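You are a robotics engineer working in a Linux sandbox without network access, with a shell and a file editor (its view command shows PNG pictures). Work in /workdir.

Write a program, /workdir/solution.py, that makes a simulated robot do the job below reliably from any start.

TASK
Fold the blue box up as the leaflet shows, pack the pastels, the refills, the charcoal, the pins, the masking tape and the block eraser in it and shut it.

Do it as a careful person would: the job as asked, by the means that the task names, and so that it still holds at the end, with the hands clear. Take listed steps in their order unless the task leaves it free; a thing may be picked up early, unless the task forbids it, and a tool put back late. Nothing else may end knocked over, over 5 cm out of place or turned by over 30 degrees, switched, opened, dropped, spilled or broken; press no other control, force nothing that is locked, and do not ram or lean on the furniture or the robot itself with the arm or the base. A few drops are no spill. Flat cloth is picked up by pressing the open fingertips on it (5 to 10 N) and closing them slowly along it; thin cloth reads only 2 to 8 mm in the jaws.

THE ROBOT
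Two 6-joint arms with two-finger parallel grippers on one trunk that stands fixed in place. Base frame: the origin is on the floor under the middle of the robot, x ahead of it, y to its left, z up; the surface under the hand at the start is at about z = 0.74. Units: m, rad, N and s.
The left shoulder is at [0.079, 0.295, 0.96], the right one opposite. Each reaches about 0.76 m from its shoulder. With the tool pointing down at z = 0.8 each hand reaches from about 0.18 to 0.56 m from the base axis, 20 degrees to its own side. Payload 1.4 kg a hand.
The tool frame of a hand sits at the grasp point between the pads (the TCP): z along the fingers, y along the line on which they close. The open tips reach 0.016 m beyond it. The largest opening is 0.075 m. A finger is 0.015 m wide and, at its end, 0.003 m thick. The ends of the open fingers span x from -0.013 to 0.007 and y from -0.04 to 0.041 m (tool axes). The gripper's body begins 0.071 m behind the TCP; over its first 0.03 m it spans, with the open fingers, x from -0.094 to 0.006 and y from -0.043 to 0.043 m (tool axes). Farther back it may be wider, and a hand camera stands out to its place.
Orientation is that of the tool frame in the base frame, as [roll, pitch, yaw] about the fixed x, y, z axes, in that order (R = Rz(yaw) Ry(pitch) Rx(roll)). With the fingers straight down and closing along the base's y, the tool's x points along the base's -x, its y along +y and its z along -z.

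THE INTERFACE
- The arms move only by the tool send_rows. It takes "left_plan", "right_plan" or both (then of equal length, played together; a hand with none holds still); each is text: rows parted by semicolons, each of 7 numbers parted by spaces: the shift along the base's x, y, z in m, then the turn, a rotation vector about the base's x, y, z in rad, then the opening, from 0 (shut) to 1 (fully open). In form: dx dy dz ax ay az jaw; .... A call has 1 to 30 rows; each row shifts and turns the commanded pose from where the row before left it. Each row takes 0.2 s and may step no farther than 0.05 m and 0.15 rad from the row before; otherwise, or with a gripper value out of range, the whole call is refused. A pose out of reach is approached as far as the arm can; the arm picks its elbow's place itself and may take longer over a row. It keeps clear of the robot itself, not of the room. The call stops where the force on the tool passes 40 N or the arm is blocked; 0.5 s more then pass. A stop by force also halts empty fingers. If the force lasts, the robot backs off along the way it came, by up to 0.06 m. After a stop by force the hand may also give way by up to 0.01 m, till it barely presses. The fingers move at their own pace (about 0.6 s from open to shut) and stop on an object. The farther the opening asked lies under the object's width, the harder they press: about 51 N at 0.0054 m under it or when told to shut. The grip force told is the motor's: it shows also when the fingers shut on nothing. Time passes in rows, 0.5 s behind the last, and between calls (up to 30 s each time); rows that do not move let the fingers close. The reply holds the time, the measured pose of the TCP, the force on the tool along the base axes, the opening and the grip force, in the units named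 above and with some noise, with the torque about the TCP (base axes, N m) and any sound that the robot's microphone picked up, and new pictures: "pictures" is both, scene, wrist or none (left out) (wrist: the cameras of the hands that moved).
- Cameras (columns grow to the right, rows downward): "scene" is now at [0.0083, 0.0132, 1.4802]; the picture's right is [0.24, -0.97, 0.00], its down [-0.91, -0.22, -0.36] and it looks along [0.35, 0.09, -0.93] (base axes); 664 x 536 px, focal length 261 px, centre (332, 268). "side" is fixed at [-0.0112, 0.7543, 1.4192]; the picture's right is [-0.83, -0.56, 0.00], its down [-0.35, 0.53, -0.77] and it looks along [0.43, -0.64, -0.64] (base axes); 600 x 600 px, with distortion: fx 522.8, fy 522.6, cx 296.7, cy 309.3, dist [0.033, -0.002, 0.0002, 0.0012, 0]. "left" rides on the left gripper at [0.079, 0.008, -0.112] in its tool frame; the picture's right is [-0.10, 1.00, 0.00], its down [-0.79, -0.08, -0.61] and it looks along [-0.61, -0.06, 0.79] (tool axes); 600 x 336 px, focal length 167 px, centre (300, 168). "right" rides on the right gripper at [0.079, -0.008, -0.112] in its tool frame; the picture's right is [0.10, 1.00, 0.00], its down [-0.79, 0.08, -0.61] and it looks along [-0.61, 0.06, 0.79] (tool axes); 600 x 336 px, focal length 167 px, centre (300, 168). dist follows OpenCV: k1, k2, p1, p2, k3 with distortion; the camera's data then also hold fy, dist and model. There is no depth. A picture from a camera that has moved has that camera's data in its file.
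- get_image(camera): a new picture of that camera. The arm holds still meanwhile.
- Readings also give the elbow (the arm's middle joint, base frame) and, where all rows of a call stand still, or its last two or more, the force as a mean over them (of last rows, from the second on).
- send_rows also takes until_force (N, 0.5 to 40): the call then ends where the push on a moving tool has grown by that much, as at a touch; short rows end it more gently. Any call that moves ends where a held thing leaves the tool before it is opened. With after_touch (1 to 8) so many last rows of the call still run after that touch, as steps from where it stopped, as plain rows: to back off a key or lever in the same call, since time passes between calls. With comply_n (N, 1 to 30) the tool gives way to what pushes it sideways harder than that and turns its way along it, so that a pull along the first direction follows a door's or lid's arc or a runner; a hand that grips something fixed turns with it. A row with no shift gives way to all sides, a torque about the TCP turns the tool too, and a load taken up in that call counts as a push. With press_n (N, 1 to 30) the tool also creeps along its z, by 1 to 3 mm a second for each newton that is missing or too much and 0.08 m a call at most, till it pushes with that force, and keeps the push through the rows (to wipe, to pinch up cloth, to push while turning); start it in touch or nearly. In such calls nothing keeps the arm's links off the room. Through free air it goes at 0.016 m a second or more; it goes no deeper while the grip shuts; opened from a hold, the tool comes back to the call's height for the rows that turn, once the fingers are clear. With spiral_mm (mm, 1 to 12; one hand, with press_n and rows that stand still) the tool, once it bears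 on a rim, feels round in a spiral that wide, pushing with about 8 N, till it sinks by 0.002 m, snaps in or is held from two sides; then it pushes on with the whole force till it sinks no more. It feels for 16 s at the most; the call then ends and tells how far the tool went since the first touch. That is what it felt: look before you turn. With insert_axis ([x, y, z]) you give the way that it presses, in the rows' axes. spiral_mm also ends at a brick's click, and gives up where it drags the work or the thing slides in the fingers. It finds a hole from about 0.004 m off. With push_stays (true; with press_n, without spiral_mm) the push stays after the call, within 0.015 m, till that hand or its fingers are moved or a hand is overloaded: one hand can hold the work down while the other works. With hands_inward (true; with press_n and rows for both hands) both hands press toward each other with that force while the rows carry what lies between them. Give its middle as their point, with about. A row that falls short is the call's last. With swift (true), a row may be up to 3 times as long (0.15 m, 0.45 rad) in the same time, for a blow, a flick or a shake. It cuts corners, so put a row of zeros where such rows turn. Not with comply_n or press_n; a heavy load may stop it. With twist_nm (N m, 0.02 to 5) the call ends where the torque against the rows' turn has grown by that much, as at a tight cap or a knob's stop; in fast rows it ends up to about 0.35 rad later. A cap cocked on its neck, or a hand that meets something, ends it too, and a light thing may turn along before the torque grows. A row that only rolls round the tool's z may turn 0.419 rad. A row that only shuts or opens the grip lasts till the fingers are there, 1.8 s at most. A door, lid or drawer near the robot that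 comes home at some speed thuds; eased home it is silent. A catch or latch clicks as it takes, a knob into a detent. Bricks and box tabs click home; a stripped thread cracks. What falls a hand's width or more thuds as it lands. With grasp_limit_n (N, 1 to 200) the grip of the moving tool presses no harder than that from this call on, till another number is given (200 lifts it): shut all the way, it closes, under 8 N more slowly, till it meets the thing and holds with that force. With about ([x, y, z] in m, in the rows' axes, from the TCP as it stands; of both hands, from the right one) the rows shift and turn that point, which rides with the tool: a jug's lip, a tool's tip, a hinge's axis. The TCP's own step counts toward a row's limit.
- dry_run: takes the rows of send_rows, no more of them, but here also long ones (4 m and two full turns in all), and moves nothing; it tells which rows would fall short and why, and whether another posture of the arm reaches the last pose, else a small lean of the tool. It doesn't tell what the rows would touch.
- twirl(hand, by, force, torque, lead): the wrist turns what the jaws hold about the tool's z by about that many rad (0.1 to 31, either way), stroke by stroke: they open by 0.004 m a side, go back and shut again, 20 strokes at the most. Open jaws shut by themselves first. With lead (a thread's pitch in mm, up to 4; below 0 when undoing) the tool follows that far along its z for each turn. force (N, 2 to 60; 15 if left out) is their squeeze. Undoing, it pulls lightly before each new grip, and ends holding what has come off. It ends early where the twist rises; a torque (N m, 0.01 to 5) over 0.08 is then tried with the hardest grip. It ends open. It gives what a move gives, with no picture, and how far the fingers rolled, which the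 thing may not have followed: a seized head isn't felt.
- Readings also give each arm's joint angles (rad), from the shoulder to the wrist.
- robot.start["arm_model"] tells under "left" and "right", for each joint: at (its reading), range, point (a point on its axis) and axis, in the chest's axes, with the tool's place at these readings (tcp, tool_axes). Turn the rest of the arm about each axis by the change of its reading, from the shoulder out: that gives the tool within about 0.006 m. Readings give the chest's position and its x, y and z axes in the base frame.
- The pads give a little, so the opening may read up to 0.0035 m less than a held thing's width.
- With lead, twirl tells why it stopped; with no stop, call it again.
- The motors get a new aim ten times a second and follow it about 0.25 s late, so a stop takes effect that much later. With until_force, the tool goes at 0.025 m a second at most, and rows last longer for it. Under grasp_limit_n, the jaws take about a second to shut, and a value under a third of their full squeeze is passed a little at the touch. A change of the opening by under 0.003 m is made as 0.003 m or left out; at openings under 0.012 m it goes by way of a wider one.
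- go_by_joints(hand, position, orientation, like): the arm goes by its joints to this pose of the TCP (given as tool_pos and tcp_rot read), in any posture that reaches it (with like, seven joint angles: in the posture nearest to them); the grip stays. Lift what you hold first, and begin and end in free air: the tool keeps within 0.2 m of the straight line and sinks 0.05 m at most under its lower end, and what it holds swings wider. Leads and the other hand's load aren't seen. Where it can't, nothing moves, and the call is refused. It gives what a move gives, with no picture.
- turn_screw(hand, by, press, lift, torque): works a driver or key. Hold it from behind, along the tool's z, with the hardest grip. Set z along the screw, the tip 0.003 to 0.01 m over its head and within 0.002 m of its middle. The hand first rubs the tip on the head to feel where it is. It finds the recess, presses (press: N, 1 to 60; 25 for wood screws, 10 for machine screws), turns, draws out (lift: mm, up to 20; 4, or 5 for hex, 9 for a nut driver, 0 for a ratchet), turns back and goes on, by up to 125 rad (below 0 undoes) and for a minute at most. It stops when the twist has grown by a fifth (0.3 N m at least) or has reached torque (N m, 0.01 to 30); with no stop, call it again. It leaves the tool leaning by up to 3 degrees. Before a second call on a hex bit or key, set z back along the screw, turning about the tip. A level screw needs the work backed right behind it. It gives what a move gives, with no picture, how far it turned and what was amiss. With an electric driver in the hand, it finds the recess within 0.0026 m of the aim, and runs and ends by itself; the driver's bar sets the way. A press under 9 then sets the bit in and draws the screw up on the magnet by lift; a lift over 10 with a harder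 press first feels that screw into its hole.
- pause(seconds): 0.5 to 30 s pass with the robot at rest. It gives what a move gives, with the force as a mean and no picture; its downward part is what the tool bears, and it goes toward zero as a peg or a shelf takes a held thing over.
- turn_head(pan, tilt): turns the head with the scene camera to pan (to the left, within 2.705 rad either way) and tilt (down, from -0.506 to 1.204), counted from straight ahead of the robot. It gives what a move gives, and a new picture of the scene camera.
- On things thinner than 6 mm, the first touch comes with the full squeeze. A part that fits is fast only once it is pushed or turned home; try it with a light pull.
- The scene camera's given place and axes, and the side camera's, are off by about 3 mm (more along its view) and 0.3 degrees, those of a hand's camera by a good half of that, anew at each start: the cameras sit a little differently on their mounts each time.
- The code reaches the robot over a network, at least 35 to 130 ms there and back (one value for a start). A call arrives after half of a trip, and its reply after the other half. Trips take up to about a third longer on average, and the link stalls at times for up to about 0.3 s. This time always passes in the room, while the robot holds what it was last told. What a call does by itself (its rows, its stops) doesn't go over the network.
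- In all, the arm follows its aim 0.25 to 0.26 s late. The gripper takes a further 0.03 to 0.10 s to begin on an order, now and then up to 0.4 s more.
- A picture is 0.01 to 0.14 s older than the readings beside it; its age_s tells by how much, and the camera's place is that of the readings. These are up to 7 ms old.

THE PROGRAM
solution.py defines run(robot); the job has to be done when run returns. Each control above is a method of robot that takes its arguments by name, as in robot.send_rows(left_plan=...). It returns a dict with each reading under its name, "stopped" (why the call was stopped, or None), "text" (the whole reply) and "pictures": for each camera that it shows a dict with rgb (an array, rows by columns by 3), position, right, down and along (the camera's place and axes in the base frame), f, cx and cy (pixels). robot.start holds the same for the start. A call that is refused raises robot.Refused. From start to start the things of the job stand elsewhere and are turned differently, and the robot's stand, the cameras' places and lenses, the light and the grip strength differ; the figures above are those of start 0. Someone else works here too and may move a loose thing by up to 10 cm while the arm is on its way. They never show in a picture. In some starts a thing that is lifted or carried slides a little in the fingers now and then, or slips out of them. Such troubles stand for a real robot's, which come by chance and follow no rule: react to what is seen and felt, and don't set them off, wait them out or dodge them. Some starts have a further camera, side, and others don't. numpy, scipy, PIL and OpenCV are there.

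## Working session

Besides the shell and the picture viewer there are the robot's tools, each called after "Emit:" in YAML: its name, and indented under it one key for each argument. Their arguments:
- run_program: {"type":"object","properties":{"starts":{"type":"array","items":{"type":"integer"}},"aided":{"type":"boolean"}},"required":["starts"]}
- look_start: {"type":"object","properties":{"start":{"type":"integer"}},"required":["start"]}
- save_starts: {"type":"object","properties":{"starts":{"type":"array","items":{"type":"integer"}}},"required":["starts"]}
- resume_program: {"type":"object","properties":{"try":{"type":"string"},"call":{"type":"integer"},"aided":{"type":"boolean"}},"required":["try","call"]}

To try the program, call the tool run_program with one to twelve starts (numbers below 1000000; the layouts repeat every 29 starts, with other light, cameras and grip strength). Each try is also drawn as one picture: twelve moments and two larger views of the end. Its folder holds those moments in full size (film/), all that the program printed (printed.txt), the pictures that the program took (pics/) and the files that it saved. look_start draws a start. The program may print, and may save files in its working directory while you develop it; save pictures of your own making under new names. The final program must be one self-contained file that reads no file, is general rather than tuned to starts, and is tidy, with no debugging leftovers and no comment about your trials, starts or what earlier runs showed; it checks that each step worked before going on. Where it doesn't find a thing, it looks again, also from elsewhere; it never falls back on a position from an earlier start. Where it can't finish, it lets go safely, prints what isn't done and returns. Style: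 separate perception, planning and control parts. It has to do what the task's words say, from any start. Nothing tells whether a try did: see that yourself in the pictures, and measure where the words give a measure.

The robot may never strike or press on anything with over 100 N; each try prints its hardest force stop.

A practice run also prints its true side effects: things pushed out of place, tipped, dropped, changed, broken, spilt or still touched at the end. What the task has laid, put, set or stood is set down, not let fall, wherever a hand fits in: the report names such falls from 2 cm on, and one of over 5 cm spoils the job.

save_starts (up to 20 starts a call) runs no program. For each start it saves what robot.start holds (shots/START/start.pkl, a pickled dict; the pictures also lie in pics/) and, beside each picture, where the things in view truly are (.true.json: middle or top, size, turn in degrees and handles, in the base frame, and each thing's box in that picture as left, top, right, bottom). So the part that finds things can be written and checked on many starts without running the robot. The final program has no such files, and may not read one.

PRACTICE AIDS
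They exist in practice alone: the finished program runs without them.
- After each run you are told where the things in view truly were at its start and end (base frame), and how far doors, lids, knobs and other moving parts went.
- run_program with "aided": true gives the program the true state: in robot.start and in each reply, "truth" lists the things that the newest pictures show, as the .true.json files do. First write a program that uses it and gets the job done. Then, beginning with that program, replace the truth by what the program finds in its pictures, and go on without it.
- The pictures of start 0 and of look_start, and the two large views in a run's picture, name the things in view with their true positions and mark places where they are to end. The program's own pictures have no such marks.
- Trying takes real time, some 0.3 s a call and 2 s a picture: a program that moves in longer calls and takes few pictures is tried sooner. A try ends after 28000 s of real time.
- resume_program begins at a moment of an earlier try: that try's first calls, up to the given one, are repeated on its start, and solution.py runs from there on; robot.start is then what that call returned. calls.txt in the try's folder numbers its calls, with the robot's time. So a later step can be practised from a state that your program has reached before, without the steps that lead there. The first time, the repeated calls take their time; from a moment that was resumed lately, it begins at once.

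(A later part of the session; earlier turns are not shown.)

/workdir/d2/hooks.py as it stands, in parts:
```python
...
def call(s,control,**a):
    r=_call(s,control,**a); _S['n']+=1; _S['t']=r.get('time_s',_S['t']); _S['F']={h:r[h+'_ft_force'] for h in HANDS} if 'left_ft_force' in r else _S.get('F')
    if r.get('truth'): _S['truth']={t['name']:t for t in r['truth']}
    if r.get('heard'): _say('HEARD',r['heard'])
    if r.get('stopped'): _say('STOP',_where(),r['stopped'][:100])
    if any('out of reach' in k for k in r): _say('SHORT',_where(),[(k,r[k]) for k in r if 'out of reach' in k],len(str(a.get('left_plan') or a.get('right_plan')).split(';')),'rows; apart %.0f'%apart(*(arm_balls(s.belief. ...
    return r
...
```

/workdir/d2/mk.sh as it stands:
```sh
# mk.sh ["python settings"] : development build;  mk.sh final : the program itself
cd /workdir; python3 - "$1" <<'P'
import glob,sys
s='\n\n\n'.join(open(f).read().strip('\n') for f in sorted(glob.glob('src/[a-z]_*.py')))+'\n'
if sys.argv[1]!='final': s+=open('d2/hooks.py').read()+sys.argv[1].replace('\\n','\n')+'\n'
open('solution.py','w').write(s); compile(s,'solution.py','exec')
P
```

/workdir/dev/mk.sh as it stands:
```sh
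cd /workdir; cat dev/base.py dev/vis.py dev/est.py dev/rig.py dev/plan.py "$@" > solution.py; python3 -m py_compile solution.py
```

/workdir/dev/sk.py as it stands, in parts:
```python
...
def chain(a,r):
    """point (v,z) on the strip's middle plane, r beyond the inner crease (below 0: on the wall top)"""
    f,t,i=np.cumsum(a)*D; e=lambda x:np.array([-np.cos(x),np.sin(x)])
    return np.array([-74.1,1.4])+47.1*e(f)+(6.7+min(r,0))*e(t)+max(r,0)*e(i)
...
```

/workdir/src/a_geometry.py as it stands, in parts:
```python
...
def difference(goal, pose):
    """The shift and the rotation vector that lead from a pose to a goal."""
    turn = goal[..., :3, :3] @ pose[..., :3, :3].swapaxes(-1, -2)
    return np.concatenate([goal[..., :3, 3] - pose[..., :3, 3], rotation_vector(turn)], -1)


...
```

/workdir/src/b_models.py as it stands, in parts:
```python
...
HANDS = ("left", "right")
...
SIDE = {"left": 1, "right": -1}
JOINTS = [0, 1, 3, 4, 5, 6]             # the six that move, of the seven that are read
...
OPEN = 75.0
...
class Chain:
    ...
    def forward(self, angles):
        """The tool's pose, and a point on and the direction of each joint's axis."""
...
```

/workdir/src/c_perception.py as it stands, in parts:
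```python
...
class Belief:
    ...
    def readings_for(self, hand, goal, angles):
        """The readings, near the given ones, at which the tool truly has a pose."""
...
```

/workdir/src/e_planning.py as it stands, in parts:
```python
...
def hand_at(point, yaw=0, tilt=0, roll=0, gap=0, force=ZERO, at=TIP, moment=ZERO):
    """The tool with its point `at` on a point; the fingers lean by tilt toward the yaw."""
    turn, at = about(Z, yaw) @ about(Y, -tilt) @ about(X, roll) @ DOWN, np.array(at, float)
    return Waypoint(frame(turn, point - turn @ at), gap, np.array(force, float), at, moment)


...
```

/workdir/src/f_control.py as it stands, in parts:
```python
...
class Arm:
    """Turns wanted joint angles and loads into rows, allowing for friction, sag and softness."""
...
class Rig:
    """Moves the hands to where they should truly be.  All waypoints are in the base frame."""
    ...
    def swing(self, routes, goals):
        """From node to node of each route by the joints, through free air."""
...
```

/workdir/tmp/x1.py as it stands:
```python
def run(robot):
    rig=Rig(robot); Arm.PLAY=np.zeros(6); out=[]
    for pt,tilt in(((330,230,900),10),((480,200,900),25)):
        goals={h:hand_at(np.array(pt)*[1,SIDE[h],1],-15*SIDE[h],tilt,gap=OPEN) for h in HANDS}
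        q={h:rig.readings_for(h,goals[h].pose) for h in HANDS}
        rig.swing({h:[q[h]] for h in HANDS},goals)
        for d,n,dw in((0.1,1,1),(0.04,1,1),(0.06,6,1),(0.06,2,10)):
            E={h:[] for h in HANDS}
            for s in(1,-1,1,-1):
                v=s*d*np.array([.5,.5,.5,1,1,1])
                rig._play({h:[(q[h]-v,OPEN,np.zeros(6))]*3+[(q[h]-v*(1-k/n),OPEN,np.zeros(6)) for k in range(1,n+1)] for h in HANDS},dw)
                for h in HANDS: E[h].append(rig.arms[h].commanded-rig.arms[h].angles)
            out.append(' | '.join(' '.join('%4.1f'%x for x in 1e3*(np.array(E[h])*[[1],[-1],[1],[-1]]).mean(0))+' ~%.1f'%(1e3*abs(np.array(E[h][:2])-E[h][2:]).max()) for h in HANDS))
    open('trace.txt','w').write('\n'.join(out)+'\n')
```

Emit:
run_program:
  starts: [0,1,2]
  aided: true

```text
start 0: the program crashed; ended at 0 s after 0 calls; force stops 0; side effects: none; picture: runs/068_start0/film.png
truly, at the start (base frame, m): blue box middle [0.448, -0.008, 0.741], turned 14.0 degrees; pastels middle [0.371, 0.411, 0.753], turned -77.0 degrees; blue box inside top [0.448, -0.006, 0.743], turned 14.0 degrees; refills middle [0.54, -0.273, 0.753], turned 94.0 degrees; charcoal middle [0.455, 0.424, 0.753], turned -87.0 degrees; pins middle [0.455, -0.273, 0.753], turned 84.0 degrees; masking tape middle [0.539, 0.437, 0.754], turned -78.0 degrees; block eraser middle [0.37, -0.273, 0.753], turned 93.0 degrees; blue box lid flap middle [0.381, 0.262, 0.741], turned to 0.0 degrees (shut 90.0, open 0.0); blue box left lid wing middle [0.295, 0.153, 0.741], turned to 0.0 degrees (shut 90.0, open 0.0); blue box lid middle [0.402, 0.177, 0.741], turned to 0.0 degrees (shut 90.0, open 0.0); blue box back wall middle [0.424, 0.087, 0.741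], turned to -0.0 degrees (shut 90.0, open 0.0); blue box left back ear middle [0.308, 0.057, 0.741], turned to 0.0 degrees (shut 90.0, open 0.0); blue box right lid wing middle [0.508, 0.206, 0.741], turned to 0.0 degrees (shut 90.0, open 0.0); blue box right back ear middle [0.541, 0.115, 0.741], turned to 0.0 degrees (shut 90.0, open 0.0); cork pad middle [0.455, -0.273, 0.742], turned 90.0 degrees
truly, at the end (base frame, m): blue box middle [0.448, -0.008, 0.741], turned 14.0 degrees; pastels middle [0.371, 0.411, 0.753], turned -77.0 degrees; blue box inside top [0.448, -0.006, 0.743], turned 14.0 degrees; refills middle [0.54, -0.273, 0.753], turned 94.0 degrees; charcoal middle [0.455, 0.424, 0.753], turned -87.0 degrees; pins middle [0.455, -0.273, 0.753], turned 84.0 degrees; masking tape middle [0.539, 0.437, 0.754], turned -78.0 degrees; block eraser middle [0.37, -0.273, 0.753], turned 93.0 degrees; blue box lid flap middle [0.381, 0.262, 0.741], turned to 0.0 degrees (shut 90.0, open 0.0); blue box left lid wing middle [0.295, 0.153, 0.741], turned to 0.0 degrees (shut 90.0, open 0.0); blue box lid middle [0.402, 0.177, 0.741], turned to 0.0 degrees (shut 90.0, open 0.0); blue box back wall middle [0.424, 0.087, 0.741], turned to -0.0 degrees (shut 90.0, open 0.0); blue box left back ear middle [0.308, 0.057, 0.741], turned to 0.0 degrees (shut 90.0, open 0.0); blue box right lid wing middle [0.508, 0.206, 0.741], turned to 0.0 degrees (shut 90.0, open 0.0); blue box right back ear middle [0.541, 0.115, 0.741], turned to 0.0 degrees (shut 90.0, open 0.0); cork pad middle [0.455, -0.273, 0.742], turned 90.0 degrees
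truly, parts that move: blue box lid flap turns from 90 (shut) to 0 (open) degrees: 0 at the start, 0 to 0 on the way, 0 at the end; blue box left lid wing turns from 90 (shut) to 0 (open) degrees: 0 at the start, 0 to 0 on the way, 0 at the end; blue box lid turns from 90 (shut) to 0 (open) degrees: 0 at the start, 0 to 0 on the way, 0 at the end; blue box back wall turns from 90 (shut) to 0 (open) degrees: -0 at the start, -0 to -0 on the way, -0 at the end; blue box left back ear turns from 90 (shut) to 0 (open) degrees: 0 at the start, 0 to 0 on the way, 0 at the end; blue box right lid wing turns from 90 (shut) to 0 (open) degrees: 0 at the start, 0 to 0 on the way, 0 at the end; blue box right back ear turns from 90 (shut) to 0 (open) degrees: 0 at the start, 0 to 0 on the way, 0 at the end
Traceback (most recent call last):
  File "solution.py", line 2420
    open('trace.txt','w').write('
                                ^
SyntaxError: unterminated string literal (detected at line 2420)

start 1: the program crashed; ended at 0 s after 0 calls; force stops 0; side effects: none; picture: runs/068_start1/film.png
truly, at the start (base frame, m): blue box middle [0.463, -0.062, 0.741], turned 42.0 degrees; pastels middle [0.514, 0.29, 0.753], turned 92.0 degrees; blue box inside top [0.462, -0.06, 0.743], turned 42.0 degrees; refills middle [0.359, -0.353, 0.753], turned 174.0 degrees; charcoal middle [0.429, 0.293, 0.753], turned 82.0 degrees; pins middle [0.344, -0.437, 0.753], turned 164.0 degrees; masking tape middle [0.344, 0.295, 0.754], turned 91.0 degrees; block eraser middle [0.329, -0.52, 0.753], turned 173.0 degrees; blue box left front ear middle [0.44, -0.216, 0.741], turned to -0.0 degrees (shut 90.0, open 0.0); blue box left side middle [0.373, -0.141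, 0.741], turned to 0.0 degrees (shut 90.0, open 0.0); blue box left back ear middle [0.309, -0.069, 0.741], turned to 0.0 degrees (shut 90.0, open 0.0); blue box front wall middle [0.528, -0.135, 0.741], turned to -0.0 degrees (shut 90.0, open 0.0); blue box wall top middle [0.546, -0.155, 0.741], turned to -0.0 degrees (shut 90.0, open 0.0); blue box inner wall middle [0.563, -0.175, 0.741], turned to -0.0 degrees (shut 90.0, open 0.0); cork pad middle [0.344, -0.437, 0.742], turned 170.0 degrees; felt pad middle [0.429, 0.293, 0.742], turned 88.0 degrees
truly, at the end (base frame, m): blue box middle [0.463, -0.062, 0.741], turned 42.0 degrees; pastels middle [0.514, 0.29, 0.753], turned 92.0 degrees; blue box inside top [0.462, -0.06, 0.743], turned 42.0 degrees; refills middle [0.359, -0.353, 0.753], turned 174.0 degrees; charcoal middle [0.429, 0.293, 0.753], turned 82.0 degrees; pins middle [0.344, -0.437, 0.753], turned 164.0 degrees; masking tape middle [0.344, 0.295, 0.754], turned 91.0 degrees; block eraser middle [0.329, -0.52, 0.753], turned 173.0 degrees; blue box left front ear middle [0.44, -0.216, 0.741], turned to -0.0 degrees (shut 90.0, open 0.0); blue box left side middle [0.373, -0.141, 0.741], turned to 0.0 degrees (shut 90.0, open 0.0); blue box left back ear middle [0.309, -0.069, 0.741], turned to 0.0 degrees (shut 90.0, open 0.0); blue box front wall middle [0.528, -0.135, 0.741], turned to -0.0 degrees (shut 90.0, open 0.0); blue box wall top middle [0.546, -0.155, 0.741], turned to -0.0 degrees (shut 90.0, open 0.0); blue box inner wall middle [0.563, -0.175, 0.741], turned to -0.0 degrees (shut 90.0, open 0.0); cork pad middle [0.344, -0.437, 0.742], turned 170.0 degrees; felt pad middle [0.429, 0.293, 0.742], turned 88.0 degrees
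truly, parts that move: blue box left front ear turns from 90 (shut) to 0 (open) degrees: -0 at the start, -0 to -0 on the way, -0 at the end; blue box left side turns from 90 (shut) to 0 (open) degrees: 0 at the start, 0 to 0 on the way, 0 at the end; blue box left back ear turns from 90 (shut) to 0 (open) degrees: 0 at the start, 0 to 0 on the way, 0 at the end; blue box front wall turns from 90 (shut) to 0 (open) degrees: -0 at the start, -0 to -0 on the way, -0 at the end; blue box wall top turns from 90 (shut) to 0 (open) degrees: -0 at the start, -0 to -0 on the way, -0 at the end; blue box inner wall turns from 90 (shut) to 0 (open) degrees: -0 at the start, -0 to -0 on the way, -0 at the end
Traceback (most recent call last):
  File "solution.py", line 2420
    open('trace.txt','w').write('
                                ^
SyntaxError: unterminated string literal (detected at line 2420)

start 2: the program crashed; ended at 0 s after 0 calls; force stops 0; side effects: none; picture: runs/068_start2/film.png
truly, at the start (base frame, m): blue box middle [0.443, -0.15, 0.741], turned 36.0 degrees; pastels middle [0.52, 0.209, 0.753], turned 96.0 degrees; blue box inside top [0.442, -0.148, 0.743], turned 36.0 degrees; refills middle [0.479, -0.407, 0.753], turned -174.0 degrees; charcoal middle [0.435, 0.207, 0.753], turned 86.0 degrees; pins middle [0.481, -0.492, 0.753], turned 176.0 degrees; masking tape middle [0.35, 0.204, 0.754], turned 95.0 degrees; block eraser middle [0.484, -0.577, 0.753], turned -175.0 degrees; blue box lid flap middle [0.278, 0.075, 0.741], turned to 0.0 degrees (shut 90.0, open 0.0); blue box lid middle [0.33, 0.004, 0.741], turned to -0.0 degrees (shut 90.0, open 0.0); blue box left lid wing middle [0.24, -0.058, 0.741],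 turned to 0.0 degrees (shut 90.0, open 0.0); blue box right lid wing middle [0.417, 0.071, 0.741], turned to 0.0 degrees (shut 90.0, open 0.0); blue box back wall middle [0.385, -0.071, 0.741], turned to -0.0 degrees (shut 90.0, open 0.0); blue box left side middle [0.346, -0.22, 0.741], turned to 0.0 degrees (shut 90.0, open 0.0); blue box left back ear middle [0.288, -0.142, 0.741], turned to 0.0 degrees (shut 90.0, open 0.0); blue box left front ear middle [0.405, -0.301, 0.741], turned to -0.0 degrees (shut 90.0, open 0.0)
truly, at the end (base frame, m): blue box middle [0.443, -0.15, 0.741], turned 36.0 degrees; pastels middle [0.52, 0.209, 0.753], turned 96.0 degrees; blue box inside top [0.442, -0.148, 0.743], turned 36.0 degrees; refills middle [0.479, -0.407, 0.753], turned -174.0 degrees; charcoal middle [0.435, 0.207, 0.753], turned 86.0 degrees; pins middle [0.481, -0.492, 0.753], turned 176.0 degrees; masking tape middle [0.35, 0.204, 0.754], turned 95.0 degrees; block eraser middle [0.484, -0.577, 0.753], turned -175.0 degrees; blue box lid flap middle [0.278, 0.075, 0.741], turned to 0.0 degrees (shut 90.0, open 0.0); blue box lid middle [0.33, 0.004, 0.741], turned to -0.0 degrees (shut 90.0, open 0.0); blue box left lid wing middle [0.24, -0.058, 0.741], turned to 0.0 degrees (shut 90.0, open 0.0); blue box right lid wing middle [0.417, 0.071, 0.741], turned to 0.0 degrees (shut 90.0, open 0.0); blue box back wall middle [0.385, -0.071, 0.741], turned to -0.0 degrees (shut 90.0, open 0.0); blue box left side middle [0.346, -0.22, 0.741], turned to 0.0 degrees (shut 90.0, open 0.0); blue box left back ear middle [0.288, -0.142, 0.741], turned to 0.0 degrees (shut 90.0, open 0.0); blue box left front ear middle [0.405, -0.301, 0.741], turned to -0.0 degrees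 (shut 90.0, open 0.0)
truly, parts that move: blue box lid flap turns from 90 (shut) to 0 (open) degrees: 0 at the start, 0 to 0 on the way, 0 at the end; blue box lid turns from 90 (shut) to 0 (open) degrees: -0 at the start, -0 to -0 on the way, -0 at the end; blue box left lid wing turns from 90 (shut) to 0 (open) degrees: 0 at the start, 0 to 0 on the way, 0 at the end; blue box right lid wing turns from 90 (shut) to 0 (open) degrees: 0 at the start, 0 to 0 on the way, 0 at the end; blue box back wall turns from 90 (shut) to 0 (open) degrees: -0 at the start, -0 to -0 on the way, -0 at the end; blue box left side turns from 90 (shut) to 0 (open) degrees: 0 at the start, 0 to 0 on the way, 0 at the end; blue box left back ear turns from 90 (shut) to 0 (open) degrees: 0 at the start, 0 to 0 on the way, 0 at the end; blue box left front ear turns from 90 (shut) to 0 (open) degrees: -0 at the start, -0 to -0 on the way, -0 at the end
Traceback (most recent call last):
  File "solution.py", line 2420
    open('trace.txt','w').write('
                                ^
SyntaxError: unterminated string literal (detected at line 2420)
```

```bash
cd /workdir; for k in 0 1 2; do cat runs/068_start$k/trace.txt; echo; done
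```

```text
cat: runs/068_start0/trace.txt: No such file or directory
cat: runs/068_start1/trace.txt: No such file or directory
cat: runs/068_start2/trace.txt: No such file or directory
```

```bash
cd /workdir; sed -i "s/sys.argv\[1\].replace('\\\\\\\\n','\\\\n')/sys.argv[1]/" d2/mk.sh; grep -n argv d2/mk.sh; bash d2/mk.sh "$(cat tmp/x1.py)" && echo ok
```

```text
5:if sys.argv[1]!='final': s+=open('d2/hooks.py').read()+sys.argv[1]+'\n'
ok
```

Emit:
run_program:
  starts: [0,1,2]
  aided: true

```text
start 0: the program ran to its end; ended at 84 s after 34 calls; force stops 0; side effects: none; picture: runs/069_start0/film.png
truly, at the start (base frame, m): blue box middle [0.448, -0.008, 0.741], turned 14.0 degrees; pastels middle [0.371, 0.411, 0.753], turned -77.0 degrees; blue box inside top [0.448, -0.006, 0.743], turned 14.0 degrees; refills middle [0.54, -0.273, 0.753], turned 94.0 degrees; charcoal middle [0.455, 0.424, 0.753], turned -87.0 degrees; pins middle [0.455, -0.273, 0.753], turned 84.0 degrees; masking tape middle [0.539, 0.437, 0.754], turned -78.0 degrees; block eraser middle [0.37, -0.273, 0.753], turned 93.0 degrees; blue box lid flap middle [0.381, 0.262, 0.741], turned to 0.0 degrees (shut 90.0, open 0.0); blue box left lid wing middle [0.295, 0.153, 0.741], turned to 0.0 degrees (shut 90.0, open 0.0); blue box lid middle [0.402, 0.177, 0.741], turned to 0.0 degrees (shut 90.0, open 0.0); blue box back wall middle [0.424, 0.087, 0.741], turned to -0.0 degrees (shut 90.0, open 0.0); blue box left back ear middle [0.308, 0.057, 0.741], turned to 0.0 degrees (shut 90.0, open 0.0); blue box right lid wing middle [0.508, 0.206, 0.741], turned to 0.0 degrees (shut 90.0, open 0.0); blue box right back ear middle [0.541, 0.115, 0.741],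 turned to 0.0 degrees (shut 90.0, open 0.0); cork pad middle [0.455, -0.273, 0.742], turned 90.0 degrees
truly, at the end (base frame, m): blue box middle [0.448, -0.008, 0.741], turned 14.0 degrees; pastels middle [0.371, 0.411, 0.753], turned -77.0 degrees; blue box inside top [0.448, -0.006, 0.743], turned 14.0 degrees; refills middle [0.54, -0.273, 0.753], turned 94.0 degrees; charcoal middle [0.455, 0.424, 0.753], turned -87.0 degrees; pins middle [0.455, -0.273, 0.753], turned 84.0 degrees; masking tape middle [0.539, 0.437, 0.754], turned -78.0 degrees; block eraser middle [0.37, -0.273, 0.753], turned 93.0 degrees; blue box inner wall middle [0.485, -0.154, 0.741], turned to -0.0 degrees (shut 90.0, open 0.0); cork pad middle [0.455, -0.273, 0.742], turned 90.0 degrees; blue box right lid wing middle [0.508, 0.206, 0.741], turned to 0.0 degrees (shut 90.0, open 0.0); blue box wall top middle [0.478, -0.129, 0.741], turned to -0.0 degrees (shut 90.0, open 0.0); blue box lid middle [0.402, 0.177, 0.741], turned to 0.0 degrees (shut 90.0, open 0.0); blue box front wall middle [0.472, -0.103, 0.741], turned to -0.0 degrees (shut 90.0, open 0.0); blue box lid flap middle [0.381, 0.262, 0.741], turned to 0.0 degrees (shut 90.0, open 0.0); blue box right back ear middle [0.541, 0.115, 0.741], turned to 0.0 degrees (shut 90.0, open 0.0)
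truly, parts that move: blue box lid flap turns from 90 (shut) to 0 (open) degrees: 0 at the start, 0 to 0 on the way, 0 at the end; blue box left lid wing turns from 90 (shut) to 0 (open) degrees: 0 at the start, 0 to 0 on the way, 0 at the end; blue box lid turns from 90 (shut) to 0 (open) degrees: 0 at the start, 0 to 0 on the way, 0 at the end; blue box back wall turns from 90 (shut) to 0 (open) degrees: -0 at the start, -0 to -0 on the way, -0 at the end; blue box left back ear turns from 90 (shut) to 0 (open) degrees: 0 at the start, 0 to 0 on the way, 0 at the end; blue box right lid wing turns from 90 (shut) to 0 (open) degrees: 0 at the start, 0 to 0 on the way, 0 at the end; blue box right back ear turns from 90 (shut) to 0 (open) degrees: 0 at the start, 0 to 0 on the way, 0 at the end; blue box left front ear turns from 90 (shut) to 0 (open) degrees: -0 at the start, -0 to -0 on the way, -0 at the end

start 1: the program ran to its end; ended at 83 s after 34 calls; force stops 0; side effects: none; picture: runs/069_start1/film.png
truly, at the start (base frame, m): blue box middle [0.463, -0.062, 0.741], turned 42.0 degrees; pastels middle [0.514, 0.29, 0.753], turned 92.0 degrees; blue box inside top [0.462, -0.06, 0.743], turned 42.0 degrees; refills middle [0.359, -0.353, 0.753], turned 174.0 degrees; charcoal middle [0.429, 0.293, 0.753], turned 82.0 degrees; pins middle [0.344, -0.437, 0.753], turned 164.0 degrees; masking tape middle [0.344, 0.295, 0.754], turned 91.0 degrees; block eraser middle [0.329, -0.52, 0.753], turned 173.0 degrees; blue box left front ear middle [0.44, -0.216, 0.741], turned to -0.0 degrees (shut 90.0, open 0.0); blue box left side middle [0.373, -0.141, 0.741], turned to 0.0 degrees (shut 90.0, open 0.0); blue box left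 back ear middle [0.309, -0.069, 0.741], turned to 0.0 degrees (shut 90.0, open 0.0); blue box front wall middle [0.528, -0.135, 0.741], turned to -0.0 degrees (shut 90.0, open 0.0); blue box wall top middle [0.546, -0.155, 0.741], turned to -0.0 degrees (shut 90.0, open 0.0); blue box inner wall middle [0.563, -0.175, 0.741], turned to -0.0 degrees (shut 90.0, open 0.0); cork pad middle [0.344, -0.437, 0.742], turned 170.0 degrees; felt pad middle [0.429, 0.293, 0.742], turned 88.0 degrees
truly, at the end (base frame, m): blue box middle [0.463, -0.062, 0.741], turned 42.0 degrees; pastels middle [0.514, 0.29, 0.753], turned 92.0 degrees; blue box inside top [0.462, -0.06, 0.743], turned 42.0 degrees; refills middle [0.359, -0.353, 0.753], turned 174.0 degrees; charcoal middle [0.429, 0.293, 0.753], turned 82.0 degrees; pins middle [0.344, -0.437, 0.753], turned 164.0 degrees; masking tape middle [0.344, 0.295, 0.754], turned 91.0 degrees; block eraser middle [0.329, -0.52, 0.753], turned 173.0 degrees; blue box left front ear middle [0.44, -0.216, 0.741], turned to -0.0 degrees (shut 90.0, open 0.0); blue box right lid wing middle [0.417, 0.156, 0.741], turned to 0.0 degrees (shut 90.0, open 0.0); blue box wall top middle [0.546, -0.155, 0.741], turned to -0.0 degrees (shut 90.0, open 0.0); blue box front wall middle [0.528, -0.135, 0.741], turned to -0.0 degrees (shut 90.0, open 0.0); blue box inner wall middle [0.563, -0.175, 0.741], turned to -0.0 degrees (shut 90.0, open 0.0); felt pad middle [0.429, 0.293, 0.742], turned 88.0 degrees; blue box left side middle [0.373, -0.141, 0.741], turned to 0.0 degrees (shut 90.0, open 0.0); blue box right back ear middle [0.488, 0.091, 0.741], turned to 0.0 degrees (shut 90.0, open 0.0)
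truly, parts that move: blue box left front ear turns from 90 (shut) to 0 (open) degrees: -0 at the start, -0 to -0 on the way, -0 at the end; blue box left side turns from 90 (shut) to 0 (open) degrees: 0 at the start, 0 to 0 on the way, 0 at the end; blue box left back ear turns from 90 (shut) to 0 (open) degrees: 0 at the start, 0 to 0 on the way, 0 at the end; blue box front wall turns from 90 (shut) to 0 (open) degrees: -0 at the start, -0 to -0 on the way, -0 at the end; blue box wall top turns from 90 (shut) to 0 (open) degrees: -0 at the start, -0 to -0 on the way, -0 at the end; blue box inner wall turns from 90 (shut) to 0 (open) degrees: -0 at the start, -0 to -0 on the way, -0 at the end; blue box lid flap turns from 90 (shut) to 0 (open) degrees: 0 at the start, 0 to 0 on the way, 0 at the end; blue box right lid wing turns from 90 (shut) to 0 (open) degrees: 0 at the start, 0 to 0 on the way, 0 at the end

start 2: the program ran to its end; ended at 82 s after 34 calls; force stops 0; side effects: none; picture: runs/069_start2/film.png
truly, at the start (base frame, m): blue box middle [0.443, -0.15, 0.741], turned 36.0 degrees; pastels middle [0.52, 0.209, 0.753], turned 96.0 degrees; blue box inside top [0.442, -0.148, 0.743], turned 36.0 degrees; refills middle [0.479, -0.407, 0.753], turned -174.0 degrees; charcoal middle [0.435, 0.207, 0.753], turned 86.0 degrees; pins middle [0.481, -0.492, 0.753], turned 176.0 degrees; masking tape middle [0.35, 0.204, 0.754], turned 95.0 degrees; block eraser middle [0.484, -0.577, 0.753], turned -175.0 degrees; blue box lid flap middle [0.278, 0.075, 0.741], turned to 0.0 degrees (shut 90.0, open 0.0); blue box lid middle [0.33, 0.004, 0.741], turned to -0.0 degrees (shut 90.0, open 0.0); blue box left lid wing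 middle [0.24, -0.058, 0.741], turned to 0.0 degrees (shut 90.0, open 0.0); blue box right lid wing middle [0.417, 0.071, 0.741], turned to 0.0 degrees (shut 90.0, open 0.0); blue box back wall middle [0.385, -0.071, 0.741], turned to -0.0 degrees (shut 90.0, open 0.0); blue box left side middle [0.346, -0.22, 0.741], turned to 0.0 degrees (shut 90.0, open 0.0); blue box left back ear middle [0.288, -0.142, 0.741], turned to 0.0 degrees (shut 90.0, open 0.0); blue box left front ear middle [0.405, -0.301, 0.741], turned to -0.0 degrees (shut 90.0, open 0.0)
truly, at the end (base frame, m): blue box middle [0.443, -0.15, 0.741], turned 36.0 degrees; pastels middle [0.52, 0.209, 0.753], turned 96.0 degrees; blue box inside top [0.442, -0.148, 0.743], turned 36.0 degrees; refills middle [0.479, -0.407, 0.753], turned -174.0 degrees; charcoal middle [0.435, 0.207, 0.753], turned 86.0 degrees; pins middle [0.481, -0.492, 0.753], turned 176.0 degrees; masking tape middle [0.35, 0.204, 0.754], turned 95.0 degrees; block eraser middle [0.484, -0.577, 0.753], turned -175.0 degrees; felt pad middle [0.435, 0.207, 0.742], turned 92.0 degrees; blue box front wall middle [0.5, -0.228, 0.741], turned to -0.0 degrees (shut 90.0, open 0.0); blue box wall top middle [0.516, -0.25, 0.741], turned to -0.0 degrees (shut 90.0, open 0.0); blue box inner wall middle [0.532, -0.271, 0.741], turned to -0.0 degrees (shut 90.0, open 0.0); blue box left front ear middle [0.405, -0.301, 0.741], turned to -0.0 degrees (shut 90.0, open 0.0); blue box left side middle [0.346, -0.22, 0.741], turned to 0.0 degrees (shut 90.0, open 0.0); blue box right front ear middle [0.598, -0.159, 0.741], turned to -0.0 degrees (shut 90.0, open 0.0); blue box right lid wing middle [0.417, 0.071, 0.741], turned to 0.0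 degrees (shut 90.0, open 0.0)
truly, parts that move: blue box lid flap turns from 90 (shut) to 0 (open) degrees: 0 at the start, 0 to 0 on the way, 0 at the end; blue box lid turns from 90 (shut) to 0 (open) degrees: -0 at the start, -0 to -0 on the way, -0 at the end; blue box left lid wing turns from 90 (shut) to 0 (open) degrees: 0 at the start, 0 to 0 on the way, 0 at the end; blue box right lid wing turns from 90 (shut) to 0 (open) degrees: 0 at the start, 0 to 0 on the way, 0 at the end; blue box back wall turns from 90 (shut) to 0 (open) degrees: -0 at the start, -0 to -0 on the way, -0 at the end; blue box left side turns from 90 (shut) to 0 (open) degrees: 0 at the start, 0 to 0 on the way, 0 at the end; blue box left back ear turns from 90 (shut) to 0 (open) degrees: 0 at the start, 0 to 0 on the way, 0 at the end; blue box left front ear turns from 90 (shut) to 0 (open) degrees: -0 at the start, -0 to -0 on the way, -0 at the end
```

```bash
cd /workdir; for k in 0 1 2; do cat runs/069_start$k/trace.txt; echo; done
```

```text
 1.6  4.4  0.9  8.9 10.6  9.9 ~7.6 |  1.1  2.2  1.5  8.2  9.5  7.5 ~6.9
-0.3  5.6  0.6 10.5  7.8  9.8 ~6.5 |  1.6  3.0 -0.9  9.4 10.2  8.9 ~4.8
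 0.7  1.7  1.6  7.0  7.2  8.3 ~7.0 |  1.3  1.1  1.2  7.8  9.7  9.1 ~4.4
 0.8  3.0 -0.1  9.0  6.3  5.9 ~4.6 |  0.2  2.7  0.7  7.5  6.8  5.6 ~6.7
 0.5  4.5 -0.1 10.9  9.8  7.7 ~7.9 |  2.5  4.3  1.2  9.1 11.6 10.6 ~5.5
 0.1  4.9 -0.1 10.7  6.5  8.0 ~5.1 |  0.9  5.0 -0.9 11.1  9.9  8.8 ~4.6
 2.0  4.6  0.6  8.0  8.3  8.0 ~4.0 |  1.2  4.6  0.4  8.1 10.2  9.1 ~8.4
 1.0  3.5  0.6  9.6  6.0  8.4 ~7.1 |  1.3  4.1  0.8  9.7  8.8  8.0 ~4.0

 1.0  2.8  3.6  6.0 12.2  7.7 ~9.5 |  1.2  1.0  2.5  9.8 10.3 10.1 ~11.3
 0.1  4.6  0.3  8.6 10.5  7.8 ~6.9 |  0.5  4.8 -0.8 10.9  8.4  9.4 ~4.5
 0.2  4.4  0.6  9.0  9.2  7.6 ~9.3 | -0.1  0.9  3.4  4.1  8.6  8.0 ~5.6
 0.9  3.2  3.3  5.4  6.7  5.3 ~8.0 |  1.4  3.5  0.2  5.6  6.7  8.7 ~7.7
 3.0  7.4 -4.2 14.1 12.2 11.8 ~13.4 |  1.4  5.9  1.7  9.3 10.3 11.6 ~6.5
 1.0  3.0  3.1  9.8  9.3  8.4 ~4.5 |  0.1  1.6  2.3 10.3  7.8  8.2 ~9.3
 0.6  5.3  0.1 10.6  9.1  8.9 ~9.8 |  1.8  3.1  4.2  5.6 10.0 10.5 ~5.0
-0.2  3.8 -1.3 10.4  6.8  5.9 ~9.3 | -0.2  2.6 -0.6 10.5  6.5  8.9 ~7.9

-0.5  3.2  2.0  7.7  6.0  8.8 ~13.5 | -1.5  2.4  3.5  9.7  8.2  9.1 ~15.0
 0.4  3.3 -1.4 10.1  8.2  9.5 ~12.6 | -0.6  5.0 -0.8  9.4  7.8  8.7 ~8.3
 0.3  4.6 -2.9  9.3  6.1  8.2 ~9.7 |  0.8  1.6  2.0  5.2  7.6 10.9 ~9.7
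 1.4  4.0  0.8  6.0  4.9  8.4 ~7.0 | -1.2  4.3 -1.3 11.2  6.9  9.4 ~11.4
 1.4  3.9  0.9 12.1  8.6 10.7 ~24.1 |  0.9  4.7  0.4 11.7 11.1 11.8 ~13.1
-0.2  6.4 -2.6 12.0  6.1  7.0 ~14.4 |  1.0  3.8  0.4 11.1  8.6 10.1 ~12.3
 2.9  8.6 -2.5 11.5  8.9 10.9 ~4.7 |  0.5  4.3 -1.9 12.0  7.2 10.8 ~10.2
 0.3  4.0  4.2  3.8  5.0  8.4 ~9.9 |  1.5  4.2  0.3  9.1  9.2  9.3 ~10.6
```

```bash
cd /workdir; cat > tmp/x1.py <<'E'
def run(robot):
    rig=Rig(robot); Arm.PLAY=np.zeros(6); out=[]
    goals={h:hand_at(np.array((420,200,880))*[1,SIDE[h],1],-15*SIDE[h],0,gap=OPEN) for h in HANDS}
    q={h:rig.readings_for(h,goals[h].pose) for h in HANDS}
    rig.swing({h:[q[h]] for h in HANDS},goals); h='right'; arm=rig.arms[h]; arm.sag*=0
    def rec(tag,r=None):
        d=difference(*arm.chain.forward(np.array([arm.angles,arm.commanded]))[0])
        out.append(tag+' '+' '.join('%5.1f'%x for x in np.r_[d[:3],d[3:]*1e3])+('' if r is None else ' j '+' '.join('%.0f'%x for x in 1e3*(np.array(r['right_joint angles'])[JOINTS]-q[h]))))
    def rows(t): return rig.call('send_rows',right_plan=t)
    for k in range(5): rec('down ',rows('0 0 .03 0 0 0 1;0 0 0 0 0 0 1;0 0 -.015 0 0 0 1;0 0 -.015 0 0 0 1;0 0 0 0 0 0 1'))
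    for k in range(4): rec('still',rows('0 0 0 0 0 0 1;0 0 0 0 0 0 1'))
    for k in range(2): rec('pause',rig.call('pause',seconds=3))
    for k in range(5): rec('slow ',rows('0 0 .03 0 0 0 1;0 0 0 0 0 0 1;0 0 -.02 0 0 0 1;'+'0 0 -.002 0 0 0 1;'*5+'0 0 0 0 0 0 1'))
    for k in range(5): rec('long ',rows('0 0 .03 0 0 0 1;0 0 0 0 0 0 1;0 0 -.015 0 0 0 1;0 0 -.015 0 0 0 1'+';0 0 0 0 0 0 1'*12))
    for k in range(5): rec('wiggl',rows('0 0 .03 0 0 0 1;0 0 0 0 0 0 1;0 0 -.015 0 0 0 1;0 0 -.015 0 0 0 1;0 0 0 0 0 0 1;'+';'.join('%f %f %f %f %f %f 1'%tuple(a*np.array([.004,.004,.001,.02,.02,.02])) for a in(1,-1.8,1.4,-1,.6,-.2,0))))
    open('trace.txt','w').write('\n'.join(out)+'\n')
E
bash d2/mk.sh "$(cat tmp/x1.py)" && echo ok
```

```text
ok
```

Emit:
run_program:
  starts: [2]
  aided: true

```text
start 2: the program ran to its end; ended at 67 s after 27 calls; force stops 0; side effects: none; picture: runs/070_start2/film.png
truly, at the start (base frame, m): blue box middle [0.443, -0.15, 0.741], turned 36.0 degrees; pastels middle [0.52, 0.209, 0.753], turned 96.0 degrees; blue box inside top [0.442, -0.148, 0.743], turned 36.0 degrees; refills middle [0.479, -0.407, 0.753], turned -174.0 degrees; charcoal middle [0.435, 0.207, 0.753], turned 86.0 degrees; pins middle [0.481, -0.492, 0.753], turned 176.0 degrees; masking tape middle [0.35, 0.204, 0.754], turned 95.0 degrees; block eraser middle [0.484, -0.577, 0.753], turned -175.0 degrees; blue box lid flap middle [0.278, 0.075, 0.741], turned to 0.0 degrees (shut 90.0, open 0.0); blue box lid middle [0.33, 0.004, 0.741], turned to -0.0 degrees (shut 90.0, open 0.0); blue box left lid wing middle [0.24, -0.058, 0.741], turned to 0.0 degrees (shut 90.0, open 0.0); blue box right lid wing middle [0.417, 0.071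, 0.741], turned to 0.0 degrees (shut 90.0, open 0.0); blue box back wall middle [0.385, -0.071, 0.741], turned to -0.0 degrees (shut 90.0, open 0.0); blue box left side middle [0.346, -0.22, 0.741], turned to 0.0 degrees (shut 90.0, open 0.0); blue box left back ear middle [0.288, -0.142, 0.741], turned to 0.0 degrees (shut 90.0, open 0.0); blue box left front ear middle [0.405, -0.301, 0.741], turned to -0.0 degrees (shut 90.0, open 0.0)
truly, at the end (base frame, m): blue box middle [0.443, -0.15, 0.741], turned 36.0 degrees; pastels middle [0.52, 0.209, 0.753], turned 96.0 degrees; blue box inside top [0.442, -0.148, 0.743], turned 36.0 degrees; refills middle [0.479, -0.407, 0.753], turned -174.0 degrees; charcoal middle [0.435, 0.207, 0.753], turned 86.0 degrees; pins middle [0.481, -0.492, 0.753], turned 176.0 degrees; masking tape middle [0.35, 0.204, 0.754], turned 95.0 degrees; block eraser middle [0.484, -0.577, 0.753], turned -175.0 degrees; felt pad middle [0.435, 0.207, 0.742], turned 92.0 degrees; blue box left side middle [0.346, -0.22, 0.741], turned to 0.0 degrees (shut 90.0, open 0.0); blue box front wall middle [0.5, -0.228, 0.741], turned to -0.0 degrees (shut 90.0, open 0.0); blue box left front ear middle [0.405, -0.301, 0.741], turned to -0.0 degrees (shut 90.0, open 0.0); blue box wall top middle [0.516, -0.25, 0.741], turned to -0.0 degrees (shut 90.0, open 0.0); blue box right lid wing middle [0.417, 0.071, 0.741], turned to 0.0 degrees (shut 90.0, open 0.0); blue box inner wall middle [0.532, -0.271, 0.741], turned to -0.0 degrees (shut 90.0, open 0.0); blue box back wall middle [0.385, -0.071, 0.741], turned to -0.0 degrees (shut 90.0, open 0.0)
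truly, parts that move: blue box lid flap turns from 90 (shut) to 0 (open) degrees: 0 at the start, 0 to 0 on the way, 0 at the end; blue box lid turns from 90 (shut) to 0 (open) degrees: -0 at the start, -0 to -0 on the way, -0 at the end; blue box left lid wing turns from 90 (shut) to 0 (open) degrees: 0 at the start, 0 to 0 on the way, 0 at the end; blue box right lid wing turns from 90 (shut) to 0 (open) degrees: 0 at the start, 0 to 0 on the way, 0 at the end; blue box back wall turns from 90 (shut) to 0 (open) degrees: -0 at the start, -0 to -0 on the way, -0 at the end; blue box left side turns from 90 (shut) to 0 (open) degrees: 0 at the start, 0 to 0 on the way, 0 at the end; blue box left back ear turns from 90 (shut) to 0 (open) degrees: 0 at the start, 0 to 0 on the way, 0 at the end; blue box left front ear turns from 90 (shut) to 0 (open) degrees: -0 at the start, -0 to -0 on the way, -0 at the end
```

```bash
cd /workdir; cat runs/070_start2/trace.txt
```

```text
down    0.2   0.4   3.5   1.8  -0.3  -8.2 j -2 -4 -7 10 -1 7
down   -1.8   0.5   2.3   1.3   1.6  -7.2 j 0 -5 -0 6 -1 7
down   -0.0   1.6   2.4   0.8  -0.6  -5.2 j 2 0 -8 8 -1 9
down   -0.6  -0.8   5.1   1.8  -0.3 -10.2 j -4 -7 -8 15 -1 7
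down   -0.5   0.1   2.6   1.8  -0.3  -8.2 j -2 -5 -1 6 -1 7
still  -0.0   0.2   2.4   2.3  -2.3  -8.2 j -2 -5 -1 5 -1 7
still  -0.1   0.2   2.3   2.3  -2.3  -8.2 j -2 -5 -1 5 -1 7
still  -0.1   0.1   2.2   2.3  -2.3  -8.2 j -2 -5 -1 5 -1 7
still  -0.2   0.1   2.2   2.3  -2.3  -8.2 j -2 -5 -1 5 -1 7
pause  -0.6   0.1   2.3   1.8  -0.3  -9.2 j -2 -5 -0 5 -1 7
pause  -0.7   0.0   2.1   1.8  -0.3  -9.2 j -2 -5 -0 5 -1 7
slow   -1.1   0.5   2.5   1.8  -0.3  -7.2 j 0 -7 2 5 -1 7
slow   -0.8   2.0   3.4   2.3  -2.3  -3.2 j 3 -5 -3 6 -1 7
slow   -0.7   1.0   2.4   2.0  -1.3  -5.2 j 2 -7 -0 3 -1 7
slow    0.2   0.5   2.7   2.0  -1.3  -7.2 j 0 -5 -3 5 -1 7
slow   -1.0   0.8   1.4   2.0  -1.3  -5.2 j 0 -5 4 1 -1 7
long   -0.8   0.0   2.7   2.0  -1.3  -7.2 j 0 -7 -0 5 -1 7
long   -0.6  -0.1   2.4   2.0  -1.3  -7.2 j -2 -7 2 3 -1 7
long   -0.2   0.3   2.7   2.0  -1.3  -7.2 j 0 -5 -3 6 -1 7
long   -1.2   0.1   1.1   2.0  -1.3  -5.2 j 0 -7 6 -1 -1 7
long   -2.3   0.1   1.9   2.0  -1.3  -5.2 j 0 -12 11 -1 -1 5
wiggl  -0.2   0.5  -0.6   2.0   2.8  -3.2 j -2 2 -0 1 -3 3
wiggl  -1.3  -0.4  -1.3   2.0   2.8  -3.2 j -2 -2 9 -4 -3 2
wiggl  -1.6  -0.2  -1.6   2.4   5.0  -0.2 j -2 0 7 -2 -3 0
wiggl  -0.1   0.5  -0.3   1.7   3.8   3.8 j 0 3 -3 3 -3 -2
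wiggl   0.6   0.4   1.2   3.7   0.2   1.8 j 0 0 -5 3 -3 -4
```

```bash
cd /workdir; grep -n "^def \|^class \|    def " src/c_perception.py | tr '\n' ';' | cut -c1-2500; echo; sed -n '/^class Belief/,/^class View/p' src/c_perception.py | head -90; sed -n '/^def fit_box/,/^def locate_box/p' src/c_perception.py
```

```text
5:class Belief:;21:    def __init__(self, chains):;28:    def box(self):;31:    def doubt(self, name):;35:    def _reset(self, index, value, spread):;39:    def expect_place(self, place, spread):;43:    def expect_angles(self, angles, spread):;47:    def loosen(self, spread):;52:    def _effects(self, hand, angles, camera=False):;63:        def mounted(turn, pivot):;71:    def _offset(self, hand, angles):;74:    def tool_pose(self, hand, angles):;79:    def true_chain(self, hand):;85:    def readings_for(self, hand, goal, angles):;95:    def camera_link(self, name, angles):;106:    def prior(self, views):;114:    def absorb(self, views, fit):;121:    def absorb_mount(self, hand, slopes, errors, spread):;131:def as_box(values):;136:class Camera:;142:    def pixels(self, points):;145:    def flatten(self, local):;148:    def on_level(self, pixel, height):;154:def sample(image, pixels, beyond=0):;159:def blur(image, sigma):;163:class View:;166:    def __init__(self, name, picture, belief, postures):;181:    def moved(self, twist):;185:def balanced(rgb):;195:def free_of_arms(camera, name, belief, postures):;219:def panel_edges(name):;228:def edge_marks():;245:def render(camera, box, fine=2):;250:    def paint(corners, normal, value):;292:def cut_off(corners, depth):;304:class Marks:;312:def profiles(image, pixel, normal, reach):;320:def mark_places(box, index):;327:def visible_marks(camera, free, box, without=()):;348:def match_marks(view, marks, reach):;366:def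 mark_slopes(camera, box, index, normal):;383:class Fit:;391:    def box(self):;394:    def support(self, name=None):;400:    def refuted(self):;404:def fit_box(views, mean, cover, start, reaches, without=()):;445:def likeliest_angles(views, fit, ranges):;449:    def best_of(candidates, sigma):;452:        def mismatch(angles):;466:def observe_box(belief, views, ranges=None, reaches=(14, 7, 3)):;485:def locate_box(view, box, yaws):;507:def finger_sight(view, guess):;520:def observe_fingers(belief, view, angles):;537:def from_above(image, camera, xs, ys, height):;544:class Ground:;550:    def room(self, points):;556:def survey_ground(view, box):;

class Belief:
    """A Gaussian belief about how hands and cameras lie off their readings, and about the box.

    For each arm: joint offsets, their ripple, sag, backlash, the shift and turn of the whole
    arm, and those of its camera's mount.  Then the scene camera, the box's x, y and yaw, and
    the angles of the creases.
    """
    ARM_MEAN = np.r_[[0] * 18, 0, 5e-4, 2e-4, 2e-4, 1e-4, 0, 0, 8e-4, 0, 28e-4, 25e-4, 0,
                     0, 0, 0, 0, -0.015, 0, [0] * 6]
    ARM_SPREAD = np.r_[0.007, 0.007, 0.007, 0.035, 0.025, 0.045, [12e-4] * 12, [6e-4] * 6,
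                       [2e-3] * 6, 6, 6, 2.5, 0.008, 0.011, 0.008, [1.4] * 3, [25e-4] * 3]
    LINK_MASSES = np.array([1.47, 0.98, 0.47, 0.4, 0.7])
    PARTS = {"left": slice(0, 42), "right": slice(42, 84), "scene": slice(84, 90)}
    PLACE = slice(90, 93)
    BOX = slice(90, 93 + len(CREASES))

    def __init__(self, chains):
        self.chains = chains
        self.mean = np.r_[self.ARM_MEAN, self.ARM_MEAN, np.zeros(9 + len(CREASES))]
        self.cover = np.diag(np.r_[self.ARM_SPREAD, self.ARM_SPREAD, 3, 3, 5, [0.005] * 3,
                                   [10] * 3, [0.2] * len(CREASES)] ** 2)

    @property
    def box(self):
        return as_box(self.mean[self.BOX])

    def doubt(self, name):
        index = self.PLACE.stop + CREASES.index(name)
        return np.sqrt(self.cover[index, index])

    def _reset(self, index, value, spread):
        self.cover[index], self.cover[:, index] = 0, 0
        self.mean[index], self.cover[index, index] = value, spread ** 2

    def expect_place(self, place, spread):
        for offset, (value, scale) in enumerate(zip(place, (1, 1, 0.4))):
            self._reset(self.PLACE.start + offset, value, spread * scale)

    def expect_angles(self, angles, spread):
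        for name, value in angles.items():
            self._reset(self.PLACE.stop + CREASES.index(name), value, spread)

    def loosen(self, spread):
        """The box has been touched: it may have slid, and its bent creases have crept."""
        creep = [1.0 if abs(angle) > 3 else 0.05 for angle in self.box.angles.values()]
        self.cover[self.BOX, self.BOX] += np.diag(np.r_[spread, spread, 0.4 * spread, creep] ** 2)

    def _effects(self, hand, angles, camera=False):
        """How each parameter of an arm moves its tool, or its camera, at these joint angles."""
        pose, points, axes = self.chains[hand].forward(angles)
        place = pose[:3, 3]
        jacobian = np.vstack([np.cross(axes, place - points).T, axes.T])
        centres = np.array([points[1:3].mean(0), points[2:4].mean(0), points[3], points[5],
                            apply(pose, [-44, 0, -90])])
        weight = np.array([0] + [
            np.cross(self.LINK_MASSES[j - 1:] @ (centres[j - 1:] - points[j]), -0.00981 * Z)
            @ axes[j] for j in range(1, 6)])

        def mounted(turn, pivot):
            return np.block([[turn, np.cross(turn.T, place - pivot).T], [np.zeros((3, 3)), turn]])

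        return np.c_[jacobian, jacobian * np.sin(2 * angles), jacobian * np.cos(2 * angles),
                     jacobian * weight, jacobian * np.tanh(weight / 0.1),
                     mounted(np.eye(3), points[0]),
                     mounted(pose[:3, :3], apply(pose, [79, 0, -112])) * camera]

    def _offset(self, hand, angles):
        return self._effects(hand, angles) @ self.mean[self.PARTS[hand]]

    def tool_pose(self, hand, angles):
        """Where the tool truly is at these readings."""
        pose = self.chains[hand].forward(angles)[0]
        return twisted(self._offset(hand, angles), pose[:3, 3]) @ pose

    def true_chain(self, hand):
        """The arm's kinematics with its joints' offsets taken in: near enough for planning."""
        chain = copy(self.chains[hand])
        chain.zero = chain.zero - self.mean[self.PARTS[hand]][:6]
        return chain

    def readings_for(self, hand, goal, angles):
        """The readings, near the given ones, at which the tool truly has a pose."""
        for _ in range(3):
            before = angles
            pose = twisted(-self._offset(hand, angles), goal[:3, 3]) @ goal
            angles, miss = self.chains[hand].solve(pose, angles)
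            if abs(angles - before).max() < 0.02:
                break
        return angles, miss

def fit_box(views, mean, cover, start, reaches, without=()):
    """Move cameras and box, against a Gaussian prior, till the box's edges lie on those seen.

    Bright surroundings eat into the blue by part of a pixel: one more unknown for each view.
    """
    count, size = len(views), len(mean)
    stiffness = np.zeros((size + count, size + count))
    stiffness[:size, :size], stiffness[size:, size:] = np.linalg.inv(cover), np.eye(count) / 0.3 ** 2
    mean, values = np.r_[mean, [0.4] * count], np.r_[start, [0.4] * count]
    for reach in reaches:
        targets = []
        for k, view in enumerate(views):
            marks = visible_marks(view.moved(values[6 * k:6 * k + 6]), view.free,
                                  Fit(values[:size]).box, without)
            span = reach if view.name in HANDS else max(2, reach // 2)
            if len(marks.index):
                targets.append((k, marks, span, *match_marks(view, marks, span)))
        for _ in range(4):
            normal, pull, panel, found = stiffness.copy(), stiffness @ (mean - values), [], []
            box = Fit(values[:size]).box
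            for k, marks, span, shift, matched in targets:
                twist = values[6 * k:6 * k + 6]
                camera = views[k].moved(twist)
                place, by_place, by_box = mark_slopes(camera, box, marks.index, marks.normal)
                slopes = np.zeros((len(place), size + count))
                slopes[:, 6 * k:6 * k + 6] = -np.c_[
                    by_place, np.cross(place - views[k].pivot - twist[:3], by_place)]
                slopes[:, 6 * count:size] = by_box
                slopes[:, size + k] = marks.profile[:, -1] - marks.profile[:, 0]
                error = (shift + ((marks.pixel - camera.pixels(place)) * marks.normal).sum(1)
                         - slopes[:, size + k] * values[size + k])
                weight = matched / (1 + (error / max(span / 5, 0.6)) ** 2) / 0.6 ** 2
                normal += slopes.T @ (slopes * weight[:, None])
                pull += slopes.T @ (weight * error)
                panel += MARK_PANEL[marks.index].tolist()
                found += (matched & (abs(error) < 1.3)).tolist()
            values = values + np.linalg.solve(normal, pull)
    return Fit(values[:size], np.linalg.inv(normal)[:size, :size],
               np.array(panel, int), np.array(found, bool))


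def likeliest_angles(views, fit, ranges):
    """Of the creases' angles within these (low, high, step), those that look most like the views."""
    cameras = [view.moved(fit.values[6 * k:6 * k + 6]) for k, view in enumerate(views)]

    def best_of(candidates, sigma):
        seen = [blur(view.blue, sigma) for view in views]

        def mismatch(angles):
            box = fit.box.folded(angles)
            return sum(((blur(render(camera, box, 1)[0], sigma + 0.2) - blue) ** 2 * view.free).sum()
                       for camera, view, blue in zip(cameras, views, seen))

        return min(candidates, key=mismatch)

    grid = itertools.product(*(np.arange(low, high + 1, step) for low, high, step in ranges.values()))
    best = best_of([dict(zip(ranges, angles)) for angles in grid], 1.5 * len(ranges))
    for name, (_, _, step) in ranges.items():
        best = best_of([{**best, name: best[name] + step * k / 3} for k in range(-2, 3)], 1.2)
    return best


def observe_box(belief, views, ranges=None, reaches=(14, 7, 3)):
    """Fit the box to the views; creases with a range are searched for.  A good fit is kept."""
    ranges = ranges or {}
    _, mean, cover = belief.prior(views)
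    fit = fit_box(views, mean, cover, mean, reaches, without=ranges)
    if ranges:
        angles = likeliest_angles(views, fit, ranges)
        belief.expect_angles(angles, 8)
        _, mean, cover = belief.prior(views)
        for name, angle in angles.items():
            fit.values[CREASES.index(name) - len(CREASES)] = angle
    fit = fit_box(views, mean, cover, fit.values, (6, 3, 2) if ranges else (2,))
    if fit.support() > 0.55:
        belief.absorb(views, fit)
    return fit




def locate_box(view, box, yaws):
```

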